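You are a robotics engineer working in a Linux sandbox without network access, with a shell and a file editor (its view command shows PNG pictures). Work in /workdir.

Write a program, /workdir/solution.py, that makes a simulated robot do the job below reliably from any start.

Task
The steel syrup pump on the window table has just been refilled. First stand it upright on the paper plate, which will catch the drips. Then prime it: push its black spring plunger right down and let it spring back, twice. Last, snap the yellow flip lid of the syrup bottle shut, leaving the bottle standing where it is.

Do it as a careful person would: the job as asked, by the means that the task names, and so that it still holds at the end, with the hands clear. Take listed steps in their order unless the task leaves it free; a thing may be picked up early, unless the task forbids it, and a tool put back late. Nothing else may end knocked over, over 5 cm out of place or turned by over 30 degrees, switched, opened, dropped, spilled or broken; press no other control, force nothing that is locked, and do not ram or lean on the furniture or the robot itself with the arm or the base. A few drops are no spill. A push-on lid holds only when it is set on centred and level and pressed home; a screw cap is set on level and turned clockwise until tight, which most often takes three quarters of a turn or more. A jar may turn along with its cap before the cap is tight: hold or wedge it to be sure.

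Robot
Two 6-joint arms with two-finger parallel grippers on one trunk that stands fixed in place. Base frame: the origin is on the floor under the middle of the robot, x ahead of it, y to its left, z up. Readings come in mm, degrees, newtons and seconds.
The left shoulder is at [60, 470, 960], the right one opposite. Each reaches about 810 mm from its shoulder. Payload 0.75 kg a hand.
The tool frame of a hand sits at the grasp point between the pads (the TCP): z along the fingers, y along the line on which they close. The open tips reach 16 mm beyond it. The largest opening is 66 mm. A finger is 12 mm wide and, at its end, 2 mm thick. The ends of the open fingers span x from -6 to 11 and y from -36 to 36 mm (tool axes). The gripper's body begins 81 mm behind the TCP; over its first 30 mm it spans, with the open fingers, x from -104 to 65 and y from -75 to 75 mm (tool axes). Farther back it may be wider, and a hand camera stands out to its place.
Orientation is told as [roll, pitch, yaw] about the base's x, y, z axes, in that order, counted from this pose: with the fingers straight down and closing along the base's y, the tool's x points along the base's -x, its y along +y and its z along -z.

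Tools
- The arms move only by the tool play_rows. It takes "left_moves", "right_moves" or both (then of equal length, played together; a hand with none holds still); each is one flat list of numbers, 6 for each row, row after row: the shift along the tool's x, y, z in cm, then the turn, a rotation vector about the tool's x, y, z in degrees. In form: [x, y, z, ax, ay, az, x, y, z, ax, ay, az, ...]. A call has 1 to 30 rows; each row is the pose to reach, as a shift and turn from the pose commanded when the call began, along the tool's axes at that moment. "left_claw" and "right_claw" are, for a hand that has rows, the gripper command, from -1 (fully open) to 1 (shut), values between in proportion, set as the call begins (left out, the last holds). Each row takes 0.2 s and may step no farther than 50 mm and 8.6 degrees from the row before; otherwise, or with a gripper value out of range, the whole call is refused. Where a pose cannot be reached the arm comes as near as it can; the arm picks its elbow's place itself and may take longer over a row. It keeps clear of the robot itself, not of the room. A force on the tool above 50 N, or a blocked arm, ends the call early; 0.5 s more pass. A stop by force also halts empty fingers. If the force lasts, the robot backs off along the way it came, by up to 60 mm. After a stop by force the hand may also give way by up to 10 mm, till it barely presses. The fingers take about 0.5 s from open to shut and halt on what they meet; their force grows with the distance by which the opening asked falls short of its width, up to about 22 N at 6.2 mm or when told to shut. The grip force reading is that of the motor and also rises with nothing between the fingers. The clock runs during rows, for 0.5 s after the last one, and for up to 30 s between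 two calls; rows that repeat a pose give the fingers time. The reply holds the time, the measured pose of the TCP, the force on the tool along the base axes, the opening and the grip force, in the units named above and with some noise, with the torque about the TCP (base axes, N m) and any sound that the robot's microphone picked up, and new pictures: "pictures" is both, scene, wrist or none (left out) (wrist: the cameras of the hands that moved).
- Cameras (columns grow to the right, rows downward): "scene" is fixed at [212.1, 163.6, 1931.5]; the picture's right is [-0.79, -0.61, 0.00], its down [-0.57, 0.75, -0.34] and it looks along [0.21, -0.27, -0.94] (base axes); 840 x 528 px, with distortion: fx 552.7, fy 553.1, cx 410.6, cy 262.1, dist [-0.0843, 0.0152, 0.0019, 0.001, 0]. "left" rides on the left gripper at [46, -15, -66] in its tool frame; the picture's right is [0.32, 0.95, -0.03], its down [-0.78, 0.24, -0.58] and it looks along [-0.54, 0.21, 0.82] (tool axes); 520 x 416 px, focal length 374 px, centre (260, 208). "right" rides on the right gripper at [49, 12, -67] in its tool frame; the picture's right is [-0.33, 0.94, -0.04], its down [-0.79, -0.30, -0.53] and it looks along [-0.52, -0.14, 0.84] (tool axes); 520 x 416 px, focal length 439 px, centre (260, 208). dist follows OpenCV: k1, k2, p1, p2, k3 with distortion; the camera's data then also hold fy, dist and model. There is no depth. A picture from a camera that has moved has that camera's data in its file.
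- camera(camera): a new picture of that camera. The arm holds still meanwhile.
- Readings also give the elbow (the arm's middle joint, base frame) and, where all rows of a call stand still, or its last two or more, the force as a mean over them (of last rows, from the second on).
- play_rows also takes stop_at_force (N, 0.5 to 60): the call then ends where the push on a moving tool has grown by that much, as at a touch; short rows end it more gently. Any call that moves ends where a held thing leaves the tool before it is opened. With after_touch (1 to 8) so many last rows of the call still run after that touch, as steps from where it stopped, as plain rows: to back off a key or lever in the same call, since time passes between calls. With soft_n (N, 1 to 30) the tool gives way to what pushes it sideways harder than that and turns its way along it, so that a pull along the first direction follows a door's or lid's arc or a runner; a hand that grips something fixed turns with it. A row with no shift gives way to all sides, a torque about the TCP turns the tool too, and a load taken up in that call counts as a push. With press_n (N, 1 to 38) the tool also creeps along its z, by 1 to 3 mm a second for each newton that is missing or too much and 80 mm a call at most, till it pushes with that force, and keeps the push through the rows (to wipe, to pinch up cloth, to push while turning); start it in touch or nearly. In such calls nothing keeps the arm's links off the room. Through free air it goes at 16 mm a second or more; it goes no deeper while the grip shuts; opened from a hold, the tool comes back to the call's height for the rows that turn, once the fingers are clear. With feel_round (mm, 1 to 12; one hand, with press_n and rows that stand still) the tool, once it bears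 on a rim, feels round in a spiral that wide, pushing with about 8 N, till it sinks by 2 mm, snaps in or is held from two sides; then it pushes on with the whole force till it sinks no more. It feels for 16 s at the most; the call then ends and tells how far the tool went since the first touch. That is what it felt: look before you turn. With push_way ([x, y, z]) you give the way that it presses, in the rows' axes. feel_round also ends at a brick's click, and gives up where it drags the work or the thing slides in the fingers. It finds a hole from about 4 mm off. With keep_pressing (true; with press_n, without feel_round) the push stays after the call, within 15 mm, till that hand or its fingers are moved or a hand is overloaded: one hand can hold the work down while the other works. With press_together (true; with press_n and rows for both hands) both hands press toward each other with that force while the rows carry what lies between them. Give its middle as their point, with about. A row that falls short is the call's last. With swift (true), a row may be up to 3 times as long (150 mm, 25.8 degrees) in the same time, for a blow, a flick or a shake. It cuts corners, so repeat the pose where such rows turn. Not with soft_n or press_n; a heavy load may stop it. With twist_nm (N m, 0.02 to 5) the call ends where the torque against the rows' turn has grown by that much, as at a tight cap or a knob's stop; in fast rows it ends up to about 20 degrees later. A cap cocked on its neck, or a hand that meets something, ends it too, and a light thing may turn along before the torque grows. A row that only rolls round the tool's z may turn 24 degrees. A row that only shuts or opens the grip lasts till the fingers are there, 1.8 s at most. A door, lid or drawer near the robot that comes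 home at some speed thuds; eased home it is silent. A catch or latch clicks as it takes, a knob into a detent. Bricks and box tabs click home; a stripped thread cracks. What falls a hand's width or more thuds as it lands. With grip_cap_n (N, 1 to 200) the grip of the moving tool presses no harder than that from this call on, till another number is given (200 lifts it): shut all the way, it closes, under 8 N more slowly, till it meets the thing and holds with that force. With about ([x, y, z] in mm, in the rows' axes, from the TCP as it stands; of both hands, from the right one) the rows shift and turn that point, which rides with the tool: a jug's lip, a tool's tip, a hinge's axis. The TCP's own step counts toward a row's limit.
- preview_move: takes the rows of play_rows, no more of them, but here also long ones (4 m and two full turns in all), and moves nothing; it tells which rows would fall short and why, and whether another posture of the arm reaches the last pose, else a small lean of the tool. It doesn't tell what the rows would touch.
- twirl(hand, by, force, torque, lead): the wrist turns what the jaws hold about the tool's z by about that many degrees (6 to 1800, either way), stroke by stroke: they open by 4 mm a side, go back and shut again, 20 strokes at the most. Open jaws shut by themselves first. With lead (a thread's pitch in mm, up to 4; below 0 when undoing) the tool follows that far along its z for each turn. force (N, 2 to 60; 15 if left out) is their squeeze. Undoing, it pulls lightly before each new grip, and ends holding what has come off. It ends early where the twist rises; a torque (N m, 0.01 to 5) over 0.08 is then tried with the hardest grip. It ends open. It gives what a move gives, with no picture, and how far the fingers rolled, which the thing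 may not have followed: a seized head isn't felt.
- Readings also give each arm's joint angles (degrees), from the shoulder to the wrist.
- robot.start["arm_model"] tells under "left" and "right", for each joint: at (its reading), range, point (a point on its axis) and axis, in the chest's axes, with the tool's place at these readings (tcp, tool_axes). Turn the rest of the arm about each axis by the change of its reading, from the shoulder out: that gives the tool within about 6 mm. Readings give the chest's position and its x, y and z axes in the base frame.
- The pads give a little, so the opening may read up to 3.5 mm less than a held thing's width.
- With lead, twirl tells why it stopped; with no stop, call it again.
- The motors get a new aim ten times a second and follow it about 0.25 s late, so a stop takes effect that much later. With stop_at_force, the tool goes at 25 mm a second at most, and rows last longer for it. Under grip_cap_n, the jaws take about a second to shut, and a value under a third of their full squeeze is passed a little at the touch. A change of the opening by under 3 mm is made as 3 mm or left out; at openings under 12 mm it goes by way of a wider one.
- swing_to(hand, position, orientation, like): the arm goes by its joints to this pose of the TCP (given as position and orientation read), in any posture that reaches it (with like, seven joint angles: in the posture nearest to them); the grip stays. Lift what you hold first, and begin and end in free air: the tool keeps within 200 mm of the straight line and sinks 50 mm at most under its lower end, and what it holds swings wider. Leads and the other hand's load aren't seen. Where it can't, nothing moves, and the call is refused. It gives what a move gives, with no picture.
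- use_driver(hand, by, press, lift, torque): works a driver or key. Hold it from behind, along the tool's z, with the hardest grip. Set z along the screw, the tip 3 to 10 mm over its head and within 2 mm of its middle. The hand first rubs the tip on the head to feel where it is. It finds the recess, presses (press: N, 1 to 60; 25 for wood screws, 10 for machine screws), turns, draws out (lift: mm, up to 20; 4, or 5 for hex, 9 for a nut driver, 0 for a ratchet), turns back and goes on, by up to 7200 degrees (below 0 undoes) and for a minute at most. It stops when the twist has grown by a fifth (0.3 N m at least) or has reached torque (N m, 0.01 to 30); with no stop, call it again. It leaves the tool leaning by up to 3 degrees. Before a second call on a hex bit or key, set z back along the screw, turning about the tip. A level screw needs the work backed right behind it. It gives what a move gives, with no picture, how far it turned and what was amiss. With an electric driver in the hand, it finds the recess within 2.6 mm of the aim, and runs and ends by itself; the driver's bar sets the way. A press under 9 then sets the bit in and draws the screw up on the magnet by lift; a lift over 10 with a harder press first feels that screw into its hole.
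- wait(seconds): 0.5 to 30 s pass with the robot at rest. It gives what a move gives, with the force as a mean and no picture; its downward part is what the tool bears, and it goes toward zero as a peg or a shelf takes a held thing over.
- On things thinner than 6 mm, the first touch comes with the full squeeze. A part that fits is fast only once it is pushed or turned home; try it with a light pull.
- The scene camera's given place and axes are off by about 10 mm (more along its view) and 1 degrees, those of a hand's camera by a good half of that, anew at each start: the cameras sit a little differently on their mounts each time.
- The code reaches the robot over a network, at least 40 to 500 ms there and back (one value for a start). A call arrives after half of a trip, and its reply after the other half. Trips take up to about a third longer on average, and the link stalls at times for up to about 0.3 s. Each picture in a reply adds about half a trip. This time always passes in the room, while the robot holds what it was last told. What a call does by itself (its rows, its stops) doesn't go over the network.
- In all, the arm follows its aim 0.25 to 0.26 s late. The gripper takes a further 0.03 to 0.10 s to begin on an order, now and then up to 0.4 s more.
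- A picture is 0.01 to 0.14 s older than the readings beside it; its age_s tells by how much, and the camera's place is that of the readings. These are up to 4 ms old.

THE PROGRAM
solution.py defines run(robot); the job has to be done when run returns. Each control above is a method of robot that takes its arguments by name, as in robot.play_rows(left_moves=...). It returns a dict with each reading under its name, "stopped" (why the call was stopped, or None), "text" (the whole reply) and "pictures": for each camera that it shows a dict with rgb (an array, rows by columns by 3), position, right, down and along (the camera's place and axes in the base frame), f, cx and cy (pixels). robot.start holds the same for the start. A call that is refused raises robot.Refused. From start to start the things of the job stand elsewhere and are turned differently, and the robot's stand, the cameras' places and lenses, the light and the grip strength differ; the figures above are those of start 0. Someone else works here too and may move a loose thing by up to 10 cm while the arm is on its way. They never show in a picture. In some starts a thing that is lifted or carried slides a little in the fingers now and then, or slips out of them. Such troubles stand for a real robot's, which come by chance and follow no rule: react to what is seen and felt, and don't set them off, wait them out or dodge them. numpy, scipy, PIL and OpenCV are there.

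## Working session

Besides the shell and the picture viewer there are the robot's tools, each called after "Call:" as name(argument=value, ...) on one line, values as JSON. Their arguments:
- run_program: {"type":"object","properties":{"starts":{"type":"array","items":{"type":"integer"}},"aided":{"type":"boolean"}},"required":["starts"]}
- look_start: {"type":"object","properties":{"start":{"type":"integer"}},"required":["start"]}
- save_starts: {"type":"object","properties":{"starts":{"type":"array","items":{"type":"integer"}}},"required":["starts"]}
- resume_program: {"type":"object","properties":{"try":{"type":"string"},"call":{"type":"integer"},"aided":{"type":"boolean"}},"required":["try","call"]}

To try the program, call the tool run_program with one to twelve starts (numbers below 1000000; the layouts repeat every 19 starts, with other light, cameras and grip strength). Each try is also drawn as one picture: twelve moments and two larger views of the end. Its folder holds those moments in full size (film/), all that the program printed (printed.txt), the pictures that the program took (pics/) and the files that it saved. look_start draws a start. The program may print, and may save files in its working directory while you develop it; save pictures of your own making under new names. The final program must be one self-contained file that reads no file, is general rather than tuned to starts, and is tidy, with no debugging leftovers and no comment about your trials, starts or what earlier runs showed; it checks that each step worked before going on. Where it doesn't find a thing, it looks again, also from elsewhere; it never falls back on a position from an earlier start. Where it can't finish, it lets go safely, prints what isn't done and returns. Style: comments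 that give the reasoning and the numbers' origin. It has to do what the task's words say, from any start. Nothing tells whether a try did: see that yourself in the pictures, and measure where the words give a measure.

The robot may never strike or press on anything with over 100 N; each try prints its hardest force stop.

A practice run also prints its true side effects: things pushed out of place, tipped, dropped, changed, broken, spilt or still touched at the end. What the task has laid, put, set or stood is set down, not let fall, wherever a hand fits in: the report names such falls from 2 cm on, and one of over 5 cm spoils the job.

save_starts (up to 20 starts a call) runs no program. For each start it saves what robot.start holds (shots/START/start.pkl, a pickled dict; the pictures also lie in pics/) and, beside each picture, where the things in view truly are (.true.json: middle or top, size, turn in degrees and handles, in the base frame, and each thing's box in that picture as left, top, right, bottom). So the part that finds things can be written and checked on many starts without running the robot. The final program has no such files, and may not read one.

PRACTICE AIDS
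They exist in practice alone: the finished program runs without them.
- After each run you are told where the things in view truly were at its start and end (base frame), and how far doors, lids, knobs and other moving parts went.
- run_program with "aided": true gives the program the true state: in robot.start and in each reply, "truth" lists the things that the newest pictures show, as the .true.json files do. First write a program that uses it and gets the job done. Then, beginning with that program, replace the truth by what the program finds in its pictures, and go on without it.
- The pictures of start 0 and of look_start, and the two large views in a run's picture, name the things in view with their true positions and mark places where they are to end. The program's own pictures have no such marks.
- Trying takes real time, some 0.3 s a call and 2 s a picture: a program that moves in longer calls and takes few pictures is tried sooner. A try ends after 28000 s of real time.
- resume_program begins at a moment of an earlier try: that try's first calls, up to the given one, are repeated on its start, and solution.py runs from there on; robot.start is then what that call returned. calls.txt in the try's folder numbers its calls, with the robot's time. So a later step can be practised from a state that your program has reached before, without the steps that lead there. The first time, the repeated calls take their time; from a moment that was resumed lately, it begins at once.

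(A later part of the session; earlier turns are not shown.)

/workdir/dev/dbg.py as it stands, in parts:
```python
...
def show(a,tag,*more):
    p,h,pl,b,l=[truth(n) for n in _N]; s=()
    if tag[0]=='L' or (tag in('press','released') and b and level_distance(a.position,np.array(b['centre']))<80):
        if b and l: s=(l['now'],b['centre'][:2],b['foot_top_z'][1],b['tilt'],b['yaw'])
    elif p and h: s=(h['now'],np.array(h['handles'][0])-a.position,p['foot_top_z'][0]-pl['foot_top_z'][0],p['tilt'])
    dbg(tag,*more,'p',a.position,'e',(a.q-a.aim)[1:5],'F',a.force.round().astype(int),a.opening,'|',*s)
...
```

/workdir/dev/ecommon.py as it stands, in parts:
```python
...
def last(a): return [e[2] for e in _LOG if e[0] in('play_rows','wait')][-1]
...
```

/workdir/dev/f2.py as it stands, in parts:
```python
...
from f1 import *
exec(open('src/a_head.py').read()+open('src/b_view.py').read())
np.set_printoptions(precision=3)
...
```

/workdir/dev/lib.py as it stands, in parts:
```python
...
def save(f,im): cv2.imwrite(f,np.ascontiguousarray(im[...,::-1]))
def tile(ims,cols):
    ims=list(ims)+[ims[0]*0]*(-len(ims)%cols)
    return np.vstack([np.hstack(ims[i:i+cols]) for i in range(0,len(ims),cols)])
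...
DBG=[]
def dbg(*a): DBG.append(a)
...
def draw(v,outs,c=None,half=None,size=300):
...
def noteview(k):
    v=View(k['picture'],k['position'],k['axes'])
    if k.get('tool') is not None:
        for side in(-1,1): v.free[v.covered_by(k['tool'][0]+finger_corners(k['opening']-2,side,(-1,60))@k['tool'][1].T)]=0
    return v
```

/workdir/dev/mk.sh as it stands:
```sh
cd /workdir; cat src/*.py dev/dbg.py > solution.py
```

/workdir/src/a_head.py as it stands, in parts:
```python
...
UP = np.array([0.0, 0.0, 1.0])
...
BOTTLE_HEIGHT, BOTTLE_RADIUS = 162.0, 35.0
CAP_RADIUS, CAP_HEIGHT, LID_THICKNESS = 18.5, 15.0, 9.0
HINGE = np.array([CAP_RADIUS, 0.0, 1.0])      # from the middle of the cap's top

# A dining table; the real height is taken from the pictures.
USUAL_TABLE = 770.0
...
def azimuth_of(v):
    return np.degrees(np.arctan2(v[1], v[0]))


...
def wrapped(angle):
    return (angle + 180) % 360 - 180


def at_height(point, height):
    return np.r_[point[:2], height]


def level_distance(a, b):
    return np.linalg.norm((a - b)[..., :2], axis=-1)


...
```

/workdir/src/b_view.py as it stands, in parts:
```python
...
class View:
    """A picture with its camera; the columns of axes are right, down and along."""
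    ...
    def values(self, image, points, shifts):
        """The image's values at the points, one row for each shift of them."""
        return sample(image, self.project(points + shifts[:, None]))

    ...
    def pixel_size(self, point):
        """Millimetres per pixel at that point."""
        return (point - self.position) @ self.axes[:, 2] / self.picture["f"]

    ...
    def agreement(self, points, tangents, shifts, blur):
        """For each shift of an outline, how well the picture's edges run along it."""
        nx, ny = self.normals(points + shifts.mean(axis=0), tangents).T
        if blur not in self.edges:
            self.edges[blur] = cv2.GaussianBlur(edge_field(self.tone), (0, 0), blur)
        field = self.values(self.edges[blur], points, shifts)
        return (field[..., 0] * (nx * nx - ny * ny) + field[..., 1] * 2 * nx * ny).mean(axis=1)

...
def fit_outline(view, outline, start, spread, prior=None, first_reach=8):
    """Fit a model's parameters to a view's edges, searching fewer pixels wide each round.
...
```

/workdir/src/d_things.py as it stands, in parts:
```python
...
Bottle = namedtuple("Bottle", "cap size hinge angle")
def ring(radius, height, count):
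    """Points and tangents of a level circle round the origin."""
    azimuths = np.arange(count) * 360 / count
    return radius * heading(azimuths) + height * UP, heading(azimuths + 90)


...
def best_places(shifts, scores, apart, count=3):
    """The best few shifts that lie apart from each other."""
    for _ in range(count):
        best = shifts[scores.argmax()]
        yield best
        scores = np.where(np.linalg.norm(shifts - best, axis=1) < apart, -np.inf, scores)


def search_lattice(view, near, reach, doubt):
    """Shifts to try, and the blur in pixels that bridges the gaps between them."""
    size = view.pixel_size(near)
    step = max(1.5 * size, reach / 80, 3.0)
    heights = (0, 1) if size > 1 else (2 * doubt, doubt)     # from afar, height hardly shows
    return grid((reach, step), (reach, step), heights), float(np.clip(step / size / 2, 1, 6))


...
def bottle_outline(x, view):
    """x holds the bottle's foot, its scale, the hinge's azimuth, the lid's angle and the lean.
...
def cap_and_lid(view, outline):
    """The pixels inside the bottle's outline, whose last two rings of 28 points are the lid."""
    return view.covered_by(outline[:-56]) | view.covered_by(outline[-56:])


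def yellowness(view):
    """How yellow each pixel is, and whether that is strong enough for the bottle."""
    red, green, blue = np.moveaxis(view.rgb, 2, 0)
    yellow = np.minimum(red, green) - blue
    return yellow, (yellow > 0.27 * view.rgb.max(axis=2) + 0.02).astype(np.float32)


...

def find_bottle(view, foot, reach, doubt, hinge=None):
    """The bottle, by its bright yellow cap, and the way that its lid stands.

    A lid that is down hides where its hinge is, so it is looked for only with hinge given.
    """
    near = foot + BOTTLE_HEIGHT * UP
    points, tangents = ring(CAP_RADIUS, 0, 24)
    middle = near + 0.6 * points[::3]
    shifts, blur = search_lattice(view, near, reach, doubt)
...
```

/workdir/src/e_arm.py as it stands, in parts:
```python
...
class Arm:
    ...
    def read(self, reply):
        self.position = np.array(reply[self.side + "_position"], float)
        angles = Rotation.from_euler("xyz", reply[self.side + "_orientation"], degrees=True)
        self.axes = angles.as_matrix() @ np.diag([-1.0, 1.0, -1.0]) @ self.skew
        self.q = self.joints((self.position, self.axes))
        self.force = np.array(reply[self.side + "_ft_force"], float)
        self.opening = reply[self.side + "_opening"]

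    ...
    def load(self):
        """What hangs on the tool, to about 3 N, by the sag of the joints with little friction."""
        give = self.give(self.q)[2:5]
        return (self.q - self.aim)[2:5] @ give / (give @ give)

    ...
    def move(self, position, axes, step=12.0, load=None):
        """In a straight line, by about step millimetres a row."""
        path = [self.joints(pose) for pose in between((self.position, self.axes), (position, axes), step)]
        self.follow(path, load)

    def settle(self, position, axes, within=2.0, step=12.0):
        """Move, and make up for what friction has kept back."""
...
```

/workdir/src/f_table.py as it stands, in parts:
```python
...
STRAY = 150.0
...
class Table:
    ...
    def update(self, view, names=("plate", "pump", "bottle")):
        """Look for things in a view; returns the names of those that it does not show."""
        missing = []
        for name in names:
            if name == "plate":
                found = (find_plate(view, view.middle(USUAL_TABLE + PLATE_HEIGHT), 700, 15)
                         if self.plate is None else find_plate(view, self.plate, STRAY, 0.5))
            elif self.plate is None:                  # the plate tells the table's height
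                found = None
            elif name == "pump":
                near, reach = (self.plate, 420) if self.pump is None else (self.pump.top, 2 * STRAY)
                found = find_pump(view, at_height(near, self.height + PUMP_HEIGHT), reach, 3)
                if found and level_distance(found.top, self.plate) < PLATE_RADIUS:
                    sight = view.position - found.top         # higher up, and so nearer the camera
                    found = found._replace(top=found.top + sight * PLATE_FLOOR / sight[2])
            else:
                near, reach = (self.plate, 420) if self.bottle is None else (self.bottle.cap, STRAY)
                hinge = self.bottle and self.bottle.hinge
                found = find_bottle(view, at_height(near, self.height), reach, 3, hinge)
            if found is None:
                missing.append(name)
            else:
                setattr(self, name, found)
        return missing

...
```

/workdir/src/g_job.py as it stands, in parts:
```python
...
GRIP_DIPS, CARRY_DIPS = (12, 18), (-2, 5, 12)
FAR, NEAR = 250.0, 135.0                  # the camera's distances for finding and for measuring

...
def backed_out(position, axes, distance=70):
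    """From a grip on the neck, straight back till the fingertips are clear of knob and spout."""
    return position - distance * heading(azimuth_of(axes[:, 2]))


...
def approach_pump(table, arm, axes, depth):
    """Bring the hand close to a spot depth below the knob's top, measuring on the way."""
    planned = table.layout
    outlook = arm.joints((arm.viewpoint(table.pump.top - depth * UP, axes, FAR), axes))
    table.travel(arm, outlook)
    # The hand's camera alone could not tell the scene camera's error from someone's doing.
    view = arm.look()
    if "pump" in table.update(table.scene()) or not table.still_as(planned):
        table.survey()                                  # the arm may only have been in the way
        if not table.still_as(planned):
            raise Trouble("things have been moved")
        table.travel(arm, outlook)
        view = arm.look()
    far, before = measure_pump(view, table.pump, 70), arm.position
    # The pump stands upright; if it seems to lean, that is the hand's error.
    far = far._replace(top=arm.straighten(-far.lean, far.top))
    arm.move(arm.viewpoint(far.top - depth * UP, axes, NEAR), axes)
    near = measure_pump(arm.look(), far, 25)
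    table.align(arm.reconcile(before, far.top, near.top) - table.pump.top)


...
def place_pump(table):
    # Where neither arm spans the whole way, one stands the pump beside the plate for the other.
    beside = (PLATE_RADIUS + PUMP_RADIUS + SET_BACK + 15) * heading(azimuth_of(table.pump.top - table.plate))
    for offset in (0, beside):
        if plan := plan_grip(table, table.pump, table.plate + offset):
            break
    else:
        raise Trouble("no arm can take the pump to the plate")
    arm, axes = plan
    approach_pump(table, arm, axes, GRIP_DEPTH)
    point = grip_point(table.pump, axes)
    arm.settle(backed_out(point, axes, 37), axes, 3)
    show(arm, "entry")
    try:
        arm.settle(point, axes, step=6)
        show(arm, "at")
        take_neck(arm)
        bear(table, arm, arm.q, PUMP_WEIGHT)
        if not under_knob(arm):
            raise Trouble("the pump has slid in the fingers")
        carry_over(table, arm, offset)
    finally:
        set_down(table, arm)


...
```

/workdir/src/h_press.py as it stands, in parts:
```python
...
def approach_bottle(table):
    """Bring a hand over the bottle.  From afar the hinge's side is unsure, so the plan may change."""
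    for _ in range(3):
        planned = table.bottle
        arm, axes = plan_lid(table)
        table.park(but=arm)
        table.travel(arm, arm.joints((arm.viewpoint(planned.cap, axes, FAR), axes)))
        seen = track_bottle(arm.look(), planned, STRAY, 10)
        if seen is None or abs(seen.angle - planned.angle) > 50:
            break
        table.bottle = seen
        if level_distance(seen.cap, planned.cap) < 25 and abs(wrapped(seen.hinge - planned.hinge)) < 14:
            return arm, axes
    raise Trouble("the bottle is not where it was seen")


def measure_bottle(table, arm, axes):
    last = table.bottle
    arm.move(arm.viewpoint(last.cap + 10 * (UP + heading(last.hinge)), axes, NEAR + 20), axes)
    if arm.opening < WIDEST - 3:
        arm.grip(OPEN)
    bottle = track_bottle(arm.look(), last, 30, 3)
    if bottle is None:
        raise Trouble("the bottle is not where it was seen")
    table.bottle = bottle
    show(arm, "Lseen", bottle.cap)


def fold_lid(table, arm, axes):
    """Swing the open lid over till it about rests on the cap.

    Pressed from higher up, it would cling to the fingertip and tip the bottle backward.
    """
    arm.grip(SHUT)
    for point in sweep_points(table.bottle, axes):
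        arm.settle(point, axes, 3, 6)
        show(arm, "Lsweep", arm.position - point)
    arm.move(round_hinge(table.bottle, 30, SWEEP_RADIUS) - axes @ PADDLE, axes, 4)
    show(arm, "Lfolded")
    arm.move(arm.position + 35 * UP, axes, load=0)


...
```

View /workdir/runs/030_start208/film.png

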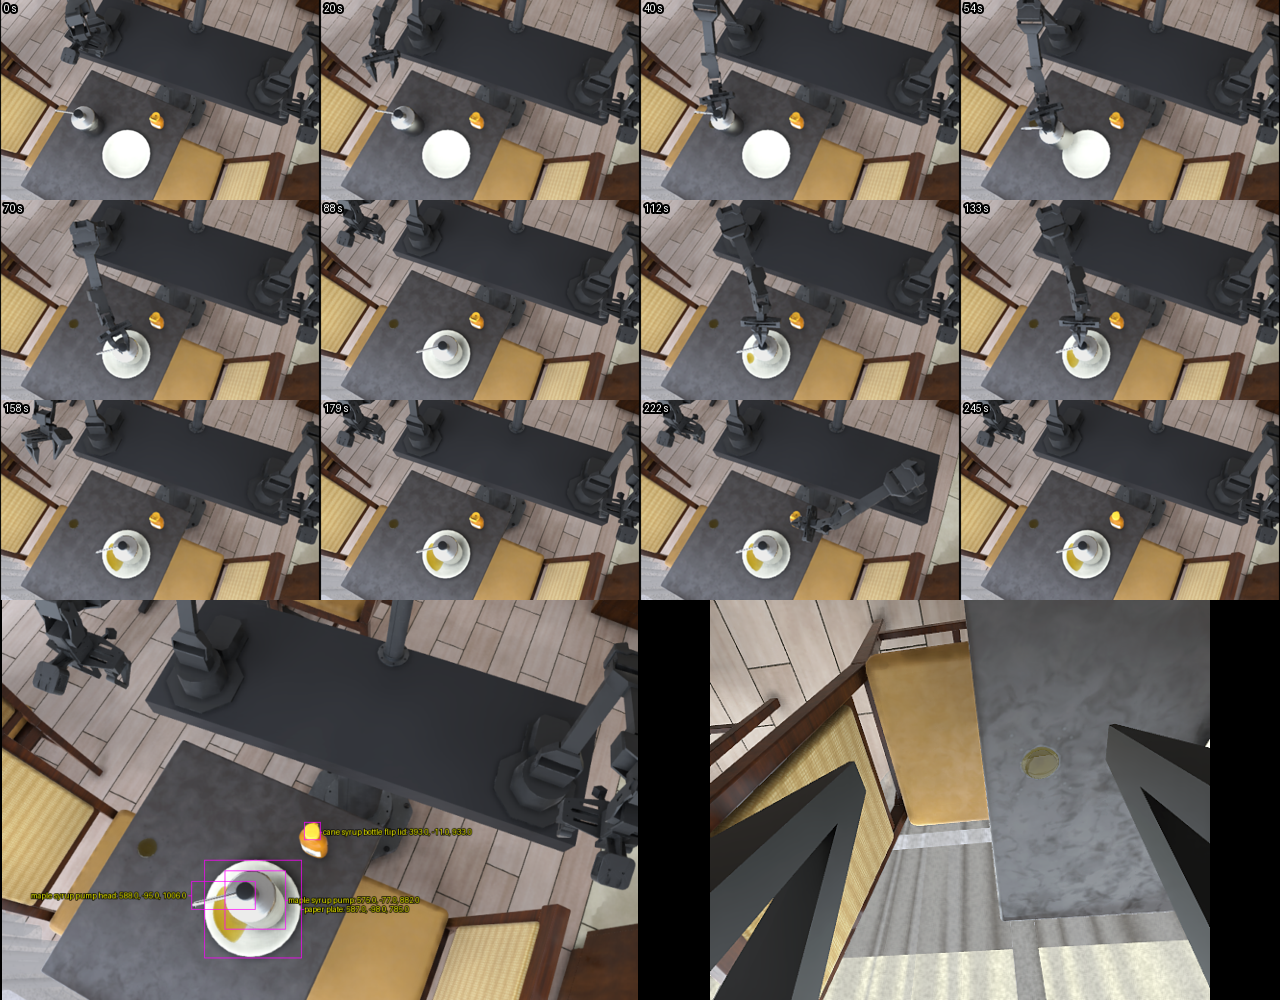

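```bash
cd /workdir && cat runs/030_start208/printed.txt; ls runs/030_start208 runs/030_start208/pics runs/030_start208/film | tr '\n' ' '; cut -c1-110 runs/030_start208/calls.txt | sed -n '1,6p;40,100p'
```

```text
Trying to snap the bottle's lid shut: the bottle is not where it was seen.
Trying to snap the bottle's lid shut: the bottle is not where it was seen.
runs/030_start208: calls.txt film film.png pics printed.txt solution.py  runs/030_start208/film: 00_0s.png 01_20s.png 02_40s.png 03_54s.png 04_70s.png 05_88s.png 06_112s.png 07_133s.png 08_158s.png 09_179s.png 10_222s.png 11_245s.png  runs/030_start208/pics: 000_left.json 000_left.png 000_right.json 000_right.png 000_scene.json 000_scene.png 002_left.json 002_left.png 005_right.json 005_right.png 009_scene.json 009_scene.png 012_right.json 012_right.png 013_scene.json 013_scene.png 016_right.json 016_right.png 031_scene.json 031_scene.png 042_scene.json 042_scene.png 054_scene.json 054_scene.png 058_right.json 058_right.png 059_scene.json 059_scene.png 061_right.json 061_right.png 082_right.json 082_right.png 103_right.json 103_right.png 107_scene.json 107_scene.png 109_right.json 109_right.png 112_scene.json 112_scene.png 115_left.json 115_left.png 119_scene.json 119_scene.png 122_left.json 122_left.png 125_left.json 125_left.png 143_left.json 143_left.png 146_scene.json 146_scene.png 1 1.4 s play_rows
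2 1.4 s camera
3 3.2 s play_rows
4 4.8 s play_rows
5 4.8 s camera
6 6.6 s play_rows
40 76.5 s play_rows
41 83.1 s play_rows
42 88.1 s play_rows
43 88.2 s camera
44 95.9 s play_rows
45 98.3 s play_rows
46 98.3 s camera
47 98.5 s camera
48 103.1 s play_rows
49 103.1 s camera
50 105.8 s play_rows
51 107.5 s play_rows
52 108.9 s play_rows
53 109.9 s play_rows
54 111.1 s play_rows
55 112.2 s play_rows
56 113.6 s play_rows
57 114.8 s play_rows
58 115.8 s play_rows
59 116.8 s play_rows
60 117.7 s play_rows
61 118.9 s play_rows
62 121.7 s play_rows
63 122.7 s play_rows
64 124.5 s play_rows
65 126.2 s play_rows
66 126.3 s camera
67 128.6 s play_rows
68 130.6 s play_rows
69 131.6 s play_rows
70 133.0 s play_rows
71 134.0 s play_rows
72 135.1 s play_rows
73 136.1 s play_rows
74 137.5 s play_rows
75 138.7 s play_rows
76 140.0 s play_rows
77 141.0 s play_rows
78 142.0 s play_rows
79 143.0 s play_rows
80 145.9 s play_rows
81 146.9 s play_rows
82 148.7 s play_rows
83 150.5 s play_rows
84 150.6 s camera
85 157.7 s play_rows
86 162.9 s play_rows
87 163.0 s camera
88 170.7 s play_rows
89 170.8 s camera
90 179.2 s play_rows
91 179.3 s camera
92 187.5 s play_rows
93 188.4 s play_rows
94 188.5 s camera
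95 196.0 s play_rows
96 197.0 s play_rows
97 197.1 s camera
98 205.0 s play_rows
99 205.8 s play_rows
100 205.8 s camera
```

```bash
cd /workdir && cp solution.py final_v1.py && sh dev/mk.sh
```

```text
(no output)
```

Call:
run_program(starts=[208,207], aided=true)

```text
start 208: the program ran to its end; ended at 352 s after 201 calls; force stops 4, the hardest at 53 N; side effects: spilled 7 ml or g; something was spilt; picture: runs/031_start208/film.png
truly, at the start (base frame, mm): maple syrup pump middle [518.0, -313.0, 875.0], turned 12.0 degrees; paper plate middle [587.0, -98.0, 785.0], turned 7.0 degrees; maple syrup pump head middle [523.0, -334.0, 999.0], slid to -0.0 (shut 0.0, open 13.0); cane syrup bottle flip lid middle [419.0, -13.0, 946.0], turned to 109.0 degrees (shut 0.0, open 150.0); cane syrup bottle middle [393.0, -11.0, 852.0], turned -95.0 degrees
truly, at the end (base frame, mm): maple syrup pump middle [569.0, -85.0, 882.0], turned 36.0 degrees; paper plate middle [587.0, -98.0, 785.0], turned 7.0 degrees; maple syrup pump head middle [582.0, -102.0, 1006.0], slid to -0.0 (shut 0.0, open 13.0); cane syrup bottle flip lid middle [419.0, -13.0, 946.0], turned to 109.1 degrees (shut 0.0, open 150.0)
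truly, parts that move: maple syrup pump head slides from 0 (shut) to 13 (open) mm: -0 at the start, -0 to 13 on the way, -0 at the end; cane syrup bottle flip lid turns from 0 (shut) to 150 (open) degrees: 109 at the start, 109 to 109.1 on the way, 109.1 at the end
Trying to snap the bottle's lid shut: the bottle is not where it was seen.
Trying to snap the bottle's lid shut: the bottle is not where it was seen.
Trying to snap the bottle's lid shut: the bottle is not where it was seen.
Trying to snap the bottle's lid shut: the lid has not clicked shut.
Not done: snap the bottle's lid shut.

start 207: the program ran to its end; ended at 344 s after 149 calls; force stops 0; side effects: none; picture: runs/031_start207/film.png
truly, at the start (base frame, mm): maple syrup pump middle [521.0, -203.0, 873.0], turned -92.0 degrees; paper plate middle [578.0, 17.0, 783.0], turned 101.0 degrees; maple syrup pump head middle [499.0, -202.0, 997.0], slid to -0.0 (shut 0.0, open 13.0); cane syrup bottle flip lid middle [411.0, 115.0, 949.0], turned to 116.3 degrees (shut 0.0, open 150.0); cane syrup bottle middle [381.0, 118.0, 853.0], turned -95.0 degrees
truly, at the end (base frame, mm): maple syrup pump middle [592.0, -3.0, 880.0], turned -129.0 degrees; paper plate middle [578.0, 18.0, 783.0], turned 101.0 degrees; maple syrup pump head middle [575.0, 10.0, 1004.0], slid to -0.0 (shut 0.0, open 13.0); cane syrup bottle flip lid middle [381.0, 118.0, 937.0], turned to -0.0 degrees (shut 0.0, open 150.0)
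truly, parts that move: maple syrup pump head slides from 0 (shut) to 13 (open) mm: -0 at the start, -0 to 13 on the way, -0 at the end; cane syrup bottle flip lid turns from 0 (shut) to 150 (open) degrees: 116.3 at the start, -0 to 116.3 on the way, -0 at the end
Trying to snap the bottle's lid shut: the bottle is not where it was seen.
Trying to snap the bottle's lid shut: the bottle is not where it was seen.
```

```bash
cd /workdir && head -32 runs/031_start208/dbg.txt | grep -v travel | cut -c1-170; echo; grep -E "track|bottle|lid plan|skew|TROUBLE" runs/031_start208/dbg.txt | awk '$1>90' | cut -c1-150;  echo; grep -E "mount|track|bottle|lid plan|TROUBLE" runs/031_start207/dbg.txt | awk '$1>150 || $1<9' | cut -c1-150
```

```text
1.4 mount left [44.3 -7.4 -59.3] 0.93
4.8 mount right [54.6 4.9 -67.4] 0.98
11.4 plate [584.1 -109.7 807.1] 1.0 1.0
11.4 pump [513.7 -324.0 1020.5 -0.7 -0.1] 0.86 0.7
11.4 bottle [392.4 -20.1 787.1 1.0 -6.0 118.3 -0.3 0.2] 0.9 2.01
11.4 on plate 225.55 314.73
11.4 grip plan 11 ['right']
20.4 plate [584.1 -109.7 807.1] 1.0 1.0
20.4 pump [513.7 -324.0 1020.6 -0.8 -0.1] 0.84 0.79
20.4 bottle [389.3 -20.5 787.0 0.9 -1.0 29.4 -0.7 -0.3] 0.89 2.23
20.4 pump [523.3 -317.0 1008.6 -2.1 -0.6] 0.78 0.5
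20.4 skew right [2.1 0.6 -0.0] [0.4 0.6 2.1]
26.2 pump [519.0 -315.2 1008.9 -0.2 0.2] 0.75 0.35
26.2 skew right [-0.63 1.26 0.27] [0.7 -0.8 2.2]
28.7 entry p [490.7 -332.9 966.8] e [-0.71 -0.38 -0.33 -0.83] F [2 0 6] 66.1 | -0.0 [29.3 17.9 42.2] 0.0 0
31.1 at p [521.9 -312.9 967.3] e [-0.66 0.21 -0.4 -0.65] F [-11 -4 3] 66.1 | -0.0 [-1.9 -2.1 41.7] 0.0 0
34.8 light p [524.0 -315.8 966.6] e [-0.24 0.18 0.62 -0.07] F [-9 -4 3] 32.3 | -0.0 [-4.0 0.8 42.4] 0.0 0
36.6    !! {'stopped': 'stopped in row 3 (right hand): the held thing left the tool; the commanded pose is now the measured one'}
38.0 light p [524.6 -315.4 970.4] e [-0.02 0.03 0.21 -0.04] F [1 0 -1] 30.4 | -0.0 [-4.6 0.4 38.6] 0.0 0
39.2    !! {'stopped': 'stopped in row 3 (right hand): the held thing left the tool; the commanded pose is now the measured one'}
40.6 light p [524.9 -315.1 973.5] e [0.01 0.01 0.01 0.04] F [0 1 -1] 28.5 | -0.0 [-4.9 0.1 35.5] 0.0 0
42.0 shut p [524.9 -315.1 973.5] e [0.01 0.01 0.0 0.04] F [0 0 -2] 28.1 | -0.0 [-4.9 0.1 35.5] 0.0 0
44.6 bear p [526.8 -314.0 1014.9] e [2.0 1.5 -0.4 -1.8] F [-7 -2 -16] 27.7 | -0.0 [-4.8 0.0 34.1] 38.0 2
44.6 plate [589.5 -100.6 794.6] 1.0 1.0
44.6 bottle [394.8 -11.2 774.5 0.9 -1.0 29.1 -0.7 -0.3] 0.87 2.22
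47.5 bear p [540.1 -288.8 1022.1] e [1.37 1.64 -0.59 -0.85] F [-18 -4 -13] 27.7 | -0.0 [-5.1 -0.2 33.9] 45.0 2
49.4 bear p [555.0 -260.7 1014.6] e [1.4 1.64 -0.35 -0.95] F [-19 -6 -12] 27.0 | -0.0 [-4.0 1.7 31.4] 34.0 2
51.4 bear p [565.0 -231.9 1012.8] e [1.48 1.77 -0.51 -1.07] F [-18 -8 -11] 27.0 | -0.0 [-3.0 0.9 31.2] 32.0 3
53.4 bear p [573.5 -200.9 1014.0] e [1.53 1.77 -0.53 -1.2] F [-19 -8 -12] 27.0 | -0.0 [-3.5 0.9 31.0] 33.0 3
55.4 bear p [580.8 -170.0 1011.8] e [1.93 1.52 -0.56 -1.45] F [-19 -8 -10] 27.0 | -0.0 [-2.8 1.0 31.2] 31.0 3

95.8 bottle [396.6 -10.1 774.5 1.0 6.9 31.1 -0.7 -0.1] 1.0 2.25
95.8 skew right [-0.79 -0.32 -0.0] [0.2 -0.73 1.51]
100.8 skew right [-0.07 -0.49 -0.11] [-0.03 -0.29 1.4]
162.6 bottle [394.3 -7.6 774.6 1.0 6.9 31.1 -0.7 -0.1] 1.0 2.25
162.6 lid plan right 90.0
170.3 track [396.2 -8.6 772.8 1.0 -3.9 106.0 -0.0 -0.7] 0.96 0.83 1.49
170.3 TROUBLE the bottle is not where it was seen
178.8 bottle [394.1 -8.2 774.6 1.0 13.0 32.0 -0.7 -0.2] 0.96 2.29
178.8 lid plan left -90.0
187.5 track [396.7 -15.4 774.3 1.0 -6.0 107.7 -0.5 -1.1] 0.97 0.95 1.72
187.5 TROUBLE the bottle is not where it was seen
196.1 bottle [394.1 -8.5 774.6 1.0 19.1 34.1 -0.6 -0.2] 1.0 2.29
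196.1 lid plan left -100.0
204.8 track [396.6 -15.7 774.8 1.0 9.8 107.7 -0.8 -0.6] 0.97 0.76 1.31
204.8 TROUBLE the bottle is not where it was seen
213.1 bottle [394.0 -8.8 774.6 1.0 23.8 34.7 -0.4 -0.2] 0.99 2.31
213.1 lid plan left -100.0
222.2 track [396.2 -9.2 773.8 1.0 24.0 1.7 -0.4 0.4] 0.97 0.83 1.33
225.8 track [398.5 -9.4 773.3 1.0 23.7 -1.7 -0.6 0.1] 0.96 0.78 1.25
225.8 skew left [0.09 -1.08 0.67] [1.12 0.17 0.59]
254.1 track [400.6 -8.4 773.1 1.0 23.8 0.8 -0.2 -0.4] 0.96 0.78 1.24
284.2 track [400.5 -8.4 773.0 1.0 24.0 1.4 -0.2 -0.4] 0.96 0.75 1.21
313.7 track [400.5 -8.6 773.1 1.0 24.4 1.6 -0.2 -0.4] 0.96 0.76 1.23
342.9 track [400.9 -8.5 773.0 1.0 25.0 1.8 -0.2 -0.5] 0.96 0.78 1.25
342.9 TROUBLE the lid has not clicked shut
351.6 bottle [394.4 -9.0 774.6 1.0 28.3 35.3 -0.3 -0.1] 0.98 2.27

1.5 mount left [58.4 -17.1 -75.2] 0.98
5.2 mount right [54.2 15.6 -68.4] 1.0
194.6 bottle [524.8 17.3 773.9 1.0 -109.8 148.7 0.1 0.1] 0.4 2.44
200.8 bottle [524.6 17.0 773.9 1.0 -109.7 148.6 0.0 0.0] 0.39 2.44
200.8 bottle [415.6 163.3 773.9 1.0 166.8 126.9 -0.2 -0.2] 0.55 1.09
207.2 lid plan left 90.0
213.5 track [386.2 108.5 777.4 1.0 165.7 6.0 -0.3 0.7] 1.03 0.76 1.31
213.5 TROUBLE the bottle is not where it was seen
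220.8 bottle [525.1 17.7 773.9 1.0 -110.4 149.9 0.1 0.0] 0.38 2.45
227.0 bottle [523.6 11.5 774.0 1.1 -93.9 153.5 0.3 0.0] 0.38 2.56
227.0 bottle [423.1 169.0 773.9 1.0 161.6 127.8 0.0 -0.1] 0.51 0.99
233.6 bottle [524.1 12.2 773.9 1.1 -94.6 152.3 0.2 0.1] 0.4 2.54
233.6 bottle [296.3 165.3 774.1 1.1 144.2 140.7 -0.1 0.4] 0.55 1.76
243.6 lid plan left -100.0
254.4 track [302.1 122.1 779.3 1.1 150.6 33.2 0.5 0.3] 1.1 0.64 1.16
254.4 TROUBLE the bottle is not where it was seen
267.5 bottle [385.3 121.3 773.8 1.0 -6.6 113.8 -0.4 -0.3] 0.98 2.44
267.5 lid plan left -90.0
275.2 track [383.2 105.2 780.5 1.0 -0.7 121.5 -0.9 0.1] 1.01 0.84 1.55
279.3 track [387.0 115.3 779.5 1.0 0.1 118.7 -2.2 0.4] 1.01 0.89 1.63
313.3 track [391.8 119.2 778.0 1.0 0.1 0.5 0.2 0.9] 1.01 0.77 1.25
333.8 track [391.9 119.3 778.3 1.0 1.3 -4.6 0.1 1.0] 1.01 0.68 1.14
343.7 bottle [387.3 117.7 773.8 1.0 1.3 -0.4 0.2 0.0] 0.77 2.33
```

```bash
cd /workdir && cat > dev/s1.py <<'E'
exec(open('/workdir/dev/lib.py').read())
L=pickle.load(open('runs/031_start208/log.pkl','rb')); ims=[]
for n,k,o in L:
    if n=='note' and k['tag']=='scene' and k['t']<90:
        v=View(k['picture'],k['position'],k['axes']); ims.append(draw(v,[np.array([[539,-411,775.],[570,-385,775],[590,-355,775]])],np.array([540,-330,800.]),180,300)); print(k['t'])
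    if n=='play_rows' and 28<o['time_s']<52:
        T={t['name']:t for t in o['truth']}; print(o['time_s'],T['maple syrup pump head']['now'],T['maple syrup pump'],o['right_grip_force'],o.get('heard'))
save('pics/s1.png',tile(ims[1:5],4))
E
python dev/s1.py | cut -c1-220
```

```text
11.4
20.4
28.7 -0.0 {'name': 'maple syrup pump', 'centre': [520.0, -315.0, 875.0], 'size': [110.0, 110.0, 200.0], 'yaw': 16.0, 'tilt': 0, 'foot_top_z': [775.0, 975.0]} 0.1 None
31.1 -0.0 {'name': 'maple syrup pump', 'centre': [520.0, -315.0, 875.0], 'size': [110.0, 110.0, 200.0], 'yaw': 16.0, 'tilt': 0, 'foot_top_z': [775.0, 975.0]} 0.0 None
34.8 -0.0 {'name': 'maple syrup pump', 'centre': [520.0, -315.0, 875.0], 'size': [110.0, 110.0, 200.0], 'yaw': 15.0, 'tilt': 0, 'foot_top_z': [775.0, 975.0]} 3.5 None
36.6 -0.0 {'name': 'maple syrup pump', 'centre': [520.0, -315.0, 875.0], 'size': [110.0, 110.0, 200.0], 'yaw': 15.0, 'tilt': 0, 'foot_top_z': [775.0, 975.0]} 3.2 None
38.0 -0.0 {'name': 'maple syrup pump', 'centre': [520.0, -315.0, 875.0], 'size': [110.0, 110.0, 200.0], 'yaw': 15.0, 'tilt': 0, 'foot_top_z': [775.0, 975.0]} 3.8 None
39.2 -0.0 {'name': 'maple syrup pump', 'centre': [520.0, -315.0, 875.0], 'size': [110.0, 110.0, 200.0], 'yaw': 15.0, 'tilt': 0, 'foot_top_z': [775.0, 975.0]} 12.8 None
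40.6 -0.0 {'name': 'maple syrup pump', 'centre': [520.0, -315.0, 875.0], 'size': [110.0, 110.0, 200.0], 'yaw': 15.0, 'tilt': 0, 'foot_top_z': [775.0, 975.0]} 3.4 None
42.0 -0.0 {'name': 'maple syrup pump', 'centre': [520.0, -315.0, 875.0], 'size': [110.0, 110.0, 200.0], 'yaw': 15.0, 'tilt': 0, 'foot_top_z': [775.0, 975.0]} 31.8 None
44.6 -0.0 {'name': 'maple syrup pump', 'centre': [526.0, -311.0, 915.0], 'size': [110.0, 110.0, 200.0], 'yaw': 15.0, 'tilt': 2, 'foot_top_z': [813.0, 1017.0]} 31.5 None
44.6
47.5 -0.0 {'name': 'maple syrup pump', 'centre': [539.0, -286.0, 922.0], 'size': [110.0, 110.0, 200.0], 'yaw': 18.0, 'tilt': 2, 'foot_top_z': [820.0, 1024.0]} 30.9 None
49.4 -0.0 {'name': 'maple syrup pump', 'centre': [548.0, -263.0, 912.0], 'size': [110.0, 110.0, 200.0], 'yaw': 20.0, 'tilt': 2, 'foot_top_z': [809.0, 1015.0]} 27.6 None
51.4 -0.0 {'name': 'maple syrup pump', 'centre': [557.0, -235.0, 911.0], 'size': [110.0, 110.0, 200.0], 'yaw': 23.0, 'tilt': 3, 'foot_top_z': [807.0, 1014.0]} 27.2 None
61.3
85.7
```

View /workdir/pics/s1.png

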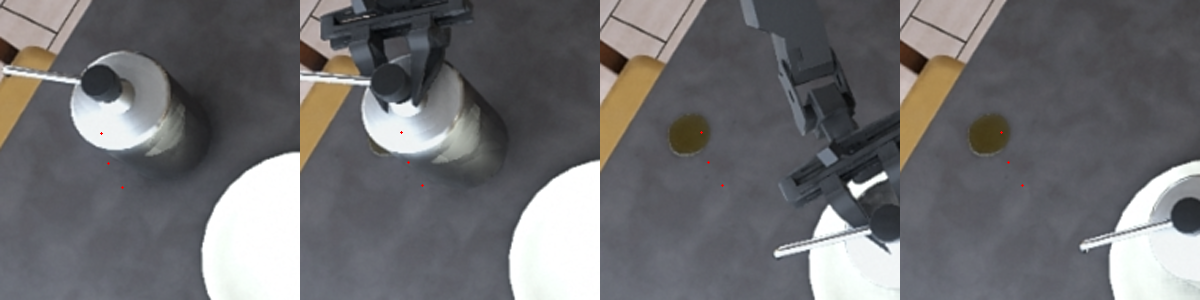

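```bash
cd /workdir && cat > dev/s2.py <<'E'
# least true gap between fingers and pump at the NEAR view and at entry, from the hand's own measure
exec(open('/workdir/dev/lib.py').read())
L=pickle.load(open('runs/031_start208/log.pkl','rb')); ims=[]
for n,k,o in L:
    if n=='note' and k['tag']=='hand' and k['t']<30: ims.append(draw(noteview(k),[],size=400)); print(k['t'],k['tool'][0])
    if n!='note' and 19<o['time_s']<30:
        T={t['name']:t for t in o['truth']}; print(n,o['time_s'],T['maple syrup pump head']['now'],T['maple syrup pump']['centre'],T['maple syrup pump']['yaw'],T['maple syrup pump']['tilt'],o['right_position'])
save('pics/s1.png',tile(ims,2))
E
python dev/s2.py
```

```text
Traceback (most recent call last):
  File "/workdir/dev/s2.py", line 6, in <module>
    if n!='note' and 19<o['time_s']<30:
                        ~^^^^^^^^^^
KeyError: 'time_s'
```

View /workdir/pics/s1.png

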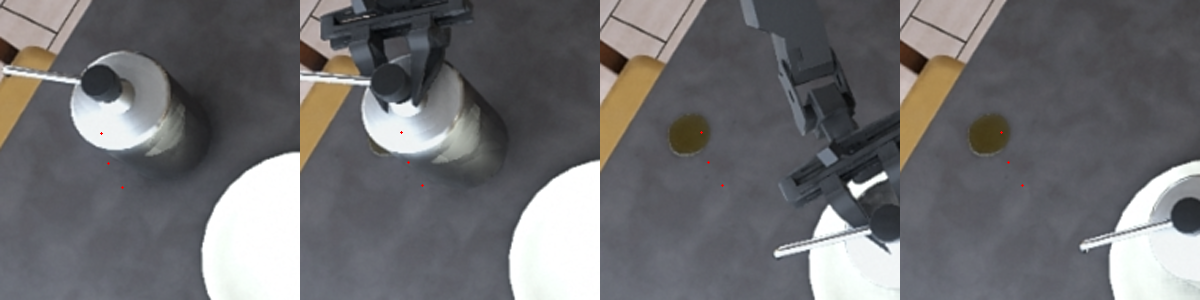

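```bash
cd /workdir && sed -i "s/if n!='note' and 19/if n=='play_rows' and 19/" dev/s2.py && python dev/s2.py
```

```text
play_rows 20.4 -0.0 [518.0, -313.0, 875.0] 12.0 0 [412.1, -397.0, 1093.7]
20.4 [ 412.1 -397.  1093.7]
play_rows 26.2 -0.0 [518.0, -313.0, 875.0] 12.0 0 [487.7, -338.3, 994.0]
26.2 [ 487.7 -338.3  994. ]
play_rows 28.7 -0.0 [520.0, -315.0, 875.0] 16.0 0 [490.7, -332.9, 966.8]
```

View /workdir/pics/s1.png

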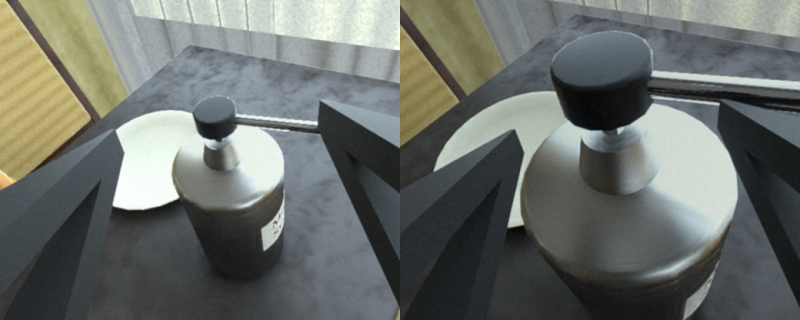

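```bash
cd /workdir && python - <<'E'
def sub(f,a,b):
    s=open(f).read(); assert s.count(a)==1,(f,a,s.count(a)); open(f,'w').write(s.replace(a,b))
d='src/d_things.py'; e='src/e_arm.py'; f='src/f_table.py'; g='src/g_job.py'; h='src/h_press.py'
sub(g,'FAR, NEAR = 250.0, 135.0 ','FAR, NEAR = 260.0, 160.0 ')
sub(h,'axes, NEAR + 20)','axes, NEAR)')
sub(g,'''    arm.settle(backed_out(point, axes, 37), axes, 3)
''','''    # Down first and then in: a finger that brushed down past the spout would work the pump.
    arm.move(backed_out(point, axes), axes)
    arm.settle(backed_out(point, axes, 37), axes, 3)
''')
s=open(d).read(); s=s[:s.index('def find_bottle')]+'''def fit_bottle(view, caps, lids, doubt, blur):
    """The best fit, and its quality, that starts from these caps and (hinge, angle) pairs."""
    middle = ring(0.6 * CAP_RADIUS, 0, 8)[0]
    yellow, strong = yellowness(view)
    # The lid has the cap's hue; the amber body lies about 0.15 further toward red.
    red, green, blue = np.moveaxis(view.rgb, 2, 0)
    hue = (green - blue) / np.maximum(red - blue, 0.02)
    hue -= np.median(view.values(hue, middle, caps[:1]))
    capness = np.where(strong, np.clip(2.2 + 25 * hue, -1, 1), -1) * view.free

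    def merit(x):
        """The model should cover what has the cap's hue, with its outline along edges.

        Lid and cap have the same size; the cap is the brighter of the two.
        """
        outline, along, seen = bottle_outline(x, view)
        area = capness[cap_and_lid(view, outline)].sum() * (view.pixel_size(caps[0]) / CAP_RADIUS) ** 2 / np.pi
        return (0.5 * area + view.agreement(outline[seen], along[seen], np.zeros((1, 3)), blur)[0]
                + 2 * view.values(yellow, middle, outline[None, :32].mean(axis=1)).mean())

    def fit(start):
        return fit_outline(view, bottle_outline, start, [30, 30, doubt, 0.08, 12, 12, 2, 2], None, 3 * blur)

    starts = sorted((np.r_[cap - BOTTLE_HEIGHT * UP, 1, lid, 0, 0] for cap in caps for lid in lids), key=merit)
    x, quality = max(map(fit, starts[-6:]), key=lambda result: merit(result[0]))
    dbg("bottle", x, quality, merit(x))
    return x, quality if merit(x) > 1 else 0


def find_bottle(view, foot, reach, doubt, last):
    """The bottle, by its bright yellow cap, and the way that its lid stands."""
    near = foot + BOTTLE_HEIGHT * UP
    points, tangents = ring(CAP_RADIUS, 0, 24)
    middle = near + 0.6 * points[::3]
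    shifts, blur = search_lattice(view, near, reach, doubt)
    yellow, strong = yellowness(view)
    shifts = shifts[view.values(strong, middle, shifts).mean(axis=1) > 0.8]
    # A chair's seat may be as yellow, but it is far larger.
    shifts = shifts[view.values(strong, near + 4 * points, shifts).mean(axis=1) < 0.5]
    scores = (view.values(yellow, middle, shifts).mean(axis=1)
              + view.agreement(near + points, tangents, shifts, blur)) if len(shifts) else []
    # A lid that is down hides where its hinge is, so it is looked for only once it is known to be.
    if last and last.angle < HALF_OPEN:
        lids = [(last.hinge, angle) for angle in range(5, 150, 20)]
    else:
        lids = list(itertools.product(range(-180, 180, 12), (100, 118, 134, 148)))
    # The syrup on the plate is yellow too, so each yellow patch gets a fit of its own.
    fits = []
    for patch in best_places(shifts, scores, 3 * CAP_RADIUS):
        inside = level_distance(shifts, patch) < 3 * CAP_RADIUS
        caps = near + best_places(shifts[inside], scores[inside], 10)
        fits.append(fit_bottle(view, caps, lids, doubt, blur))
    x, quality = max(fits, key=lambda result: result[1], default=(None, 0))
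    return Bottle(x[:3] + x[3] * BOTTLE_HEIGHT * UP, *x[3:6]) if quality > 0.6 else None


'''
open(d,'w').write(s)
sub(d,'''    """The best few shifts that lie apart from each other."""
    for _ in range(count):
        best = shifts[scores.argmax()]
        yield best
        scores = np.where(np.linalg.norm(shifts - best, axis=1) < apart, -np.inf, scores)
''','''    """The best few shifts that lie apart from each other."""
    places = []
    while len(shifts) and len(places) < count:
        places.append(shifts[scores.argmax()])
        others = np.linalg.norm(shifts - places[-1], axis=1) >= apart
        shifts, scores = shifts[others], scores[others]
    return places
''')
sub('src/a_head.py','''# A dining table''','''HALF_OPEN = 60.0                              # a lid left open stands past upright, a folded one under 30

# A dining table''')
sub('src/a_head.py','''the cap's top

HALF_OPEN''','''the cap's top
HALF_OPEN''')
sub(f,'''                hinge = self.bottle and self.bottle.hinge
                found = find_bottle(view, at_height(near, self.height), reach, 3, hinge)
''','''                found = find_bottle(view, at_height(near, self.height), reach, 3, self.bottle)
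''')
sub(h,'''        if seen is None or abs(seen.angle - planned.angle) > 50:
            break
''','''        if seen is None or seen.angle < HALF_OPEN < planned.angle:       # a mere circle was matched
            break
''')
sub(h,'''    show(arm, "Lfolded")
''','''    show(arm, "Lfolded")
    table.bottle = table.bottle._replace(angle=5)
''')
E
cat > dev/v12.py <<'E'
# find_bottle on all logged scene views, against the truth
exec(open('/workdir/dev/lib.py').read())
import time
np.set_printoptions(precision=0,legacy='1.25'); E=[]; t0=time.time(); n=0
for d in sorted(sum((glob.glob(f'/workdir/runs/{a}*') for a in sys.argv[1:]),[])):
    L=pickle.load(open(d+'/log.pkl','rb')); last=None; B=[k['truth']['cane syrup bottle'] for n_,k,_ in L if n_=='note' and k['truth']['cane syrup bottle']][0]; parked={}
    for n_,k,o in L:
        if n_=='play_rows': parked=all(o[s+'_position'][0]<330 and o[s+'_position'][2]>1100 for s in('left','right'))
        if n_!='note' or k['tag']!='scene': continue
        l=k['truth']['cane syrup bottle flip lid']; v=noteview(k); foot=np.r_[B['centre'][:2],B['foot_top_z'][0]]; DBG.clear(); n+=1
        hinge=azimuth_of(l['axis'])-90; r=find_bottle(v,foot+[20,-20,0],420 if last is None else STRAY,3,last and last._replace(angle=l['now'])); last=last or r
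        qs=[round(x[2],2) for x in DBG]
        if r is None:
            if parked: print(d[-11:],k['t'],'none',qs)
            continue
        e=np.r_[level_distance(r.cap,foot),wrapped(r.hinge-hinge),r.angle-l['now']]
        if parked: E.append(np.r_[e,100*max(qs),100*sorted([0]+qs)[-2]])
        if e[0]>45 or abs(e[1])>14 or abs(e[2])>25: print(d[-11:],k['t'],'parked' if parked else '',e,qs,l['now'])
print(n,len(E),np.min(E,0),np.max(E,0),(time.time()-t0)/n)
E
(python dev/v12.py 026 031 029 > /tmp/a.txt & python dev/v12.py 027 028 > /tmp/b.txt; wait; cat /tmp/a.txt /tmp/b.txt)
```

```text
026_start10 16.6 parked [20.  4. 38.] [0.96, 0.93] 109.6
026_start10 54.6  [11.  4. 38.] [0.95, 0.83] 109.6
026_start10 67.8  [11.  5. 39.] [0.95, 0.76] 109.6
026_start10 93.8 parked [11.  4. 38.] [0.96, 0.82] 109.6
026_start10 104.0  [11.  4. 39.] [0.97, 0.77] 109.6
026_start10 113.9 parked [11.  4. 39.] [0.95, 0.83] 109.6
026_start10 189.3 parked [ 6.  2. 38.] [0.98, 0.49, 0.81] 109.6
026_start30 251.4 parked [ 5.  7. 29.] [0.89, 0.36, 0.38] -0.0
026_start35 110.0  [ 10. -31. -20.] [0.82, 0.1, 0.38] 120.0
/026_start4 26.3  [  59. -129.  -41.] [0.74, 0.31] 137.9
029_start41 27.3  [  7.  -8. -38.] [0.8, 0.23, 0.11] 133.3
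029_start41 55.6  [ 24. -16.  11.] [0.73, 0.26, 0.11] 133.4
029_start42 141.7  [ 13.  -3. -35.] [0.68, 0.54, 0.3] 137.9
150 79 [  1.  -5. -13.  76.   0.] [ 39.   7.  39. 100.  98.] 1.2590776777267456
7_start5123 238.8 parked [ 6.  9. 39.] [0.89, 0.89, 0.23] -0.0
_start54322 27.8  [  3. -65. -35.] [0.83, 0.24] 148.6
7_start9999 250.0 parked [10. -8. 29.] [0.9, 0.26] -0.0
028_start36 188.2 parked [ 5. -7. 34.] [0.8] -0.0
028_start41 28.1  [  7.  14. -41.] [0.69, 0.3, 0.11] 133.3
028_start41 54.1  [ 25. -15.  16.] [0.69, 0.27, 0.12] 133.4
028_start43 175.7 parked [  7. -15.  40.] [0.96] -0.0
168 86 [  1. -15. -10.  73.   0.] [ 35.   9.  40. 100.  98.] 1.1861557861169179
```

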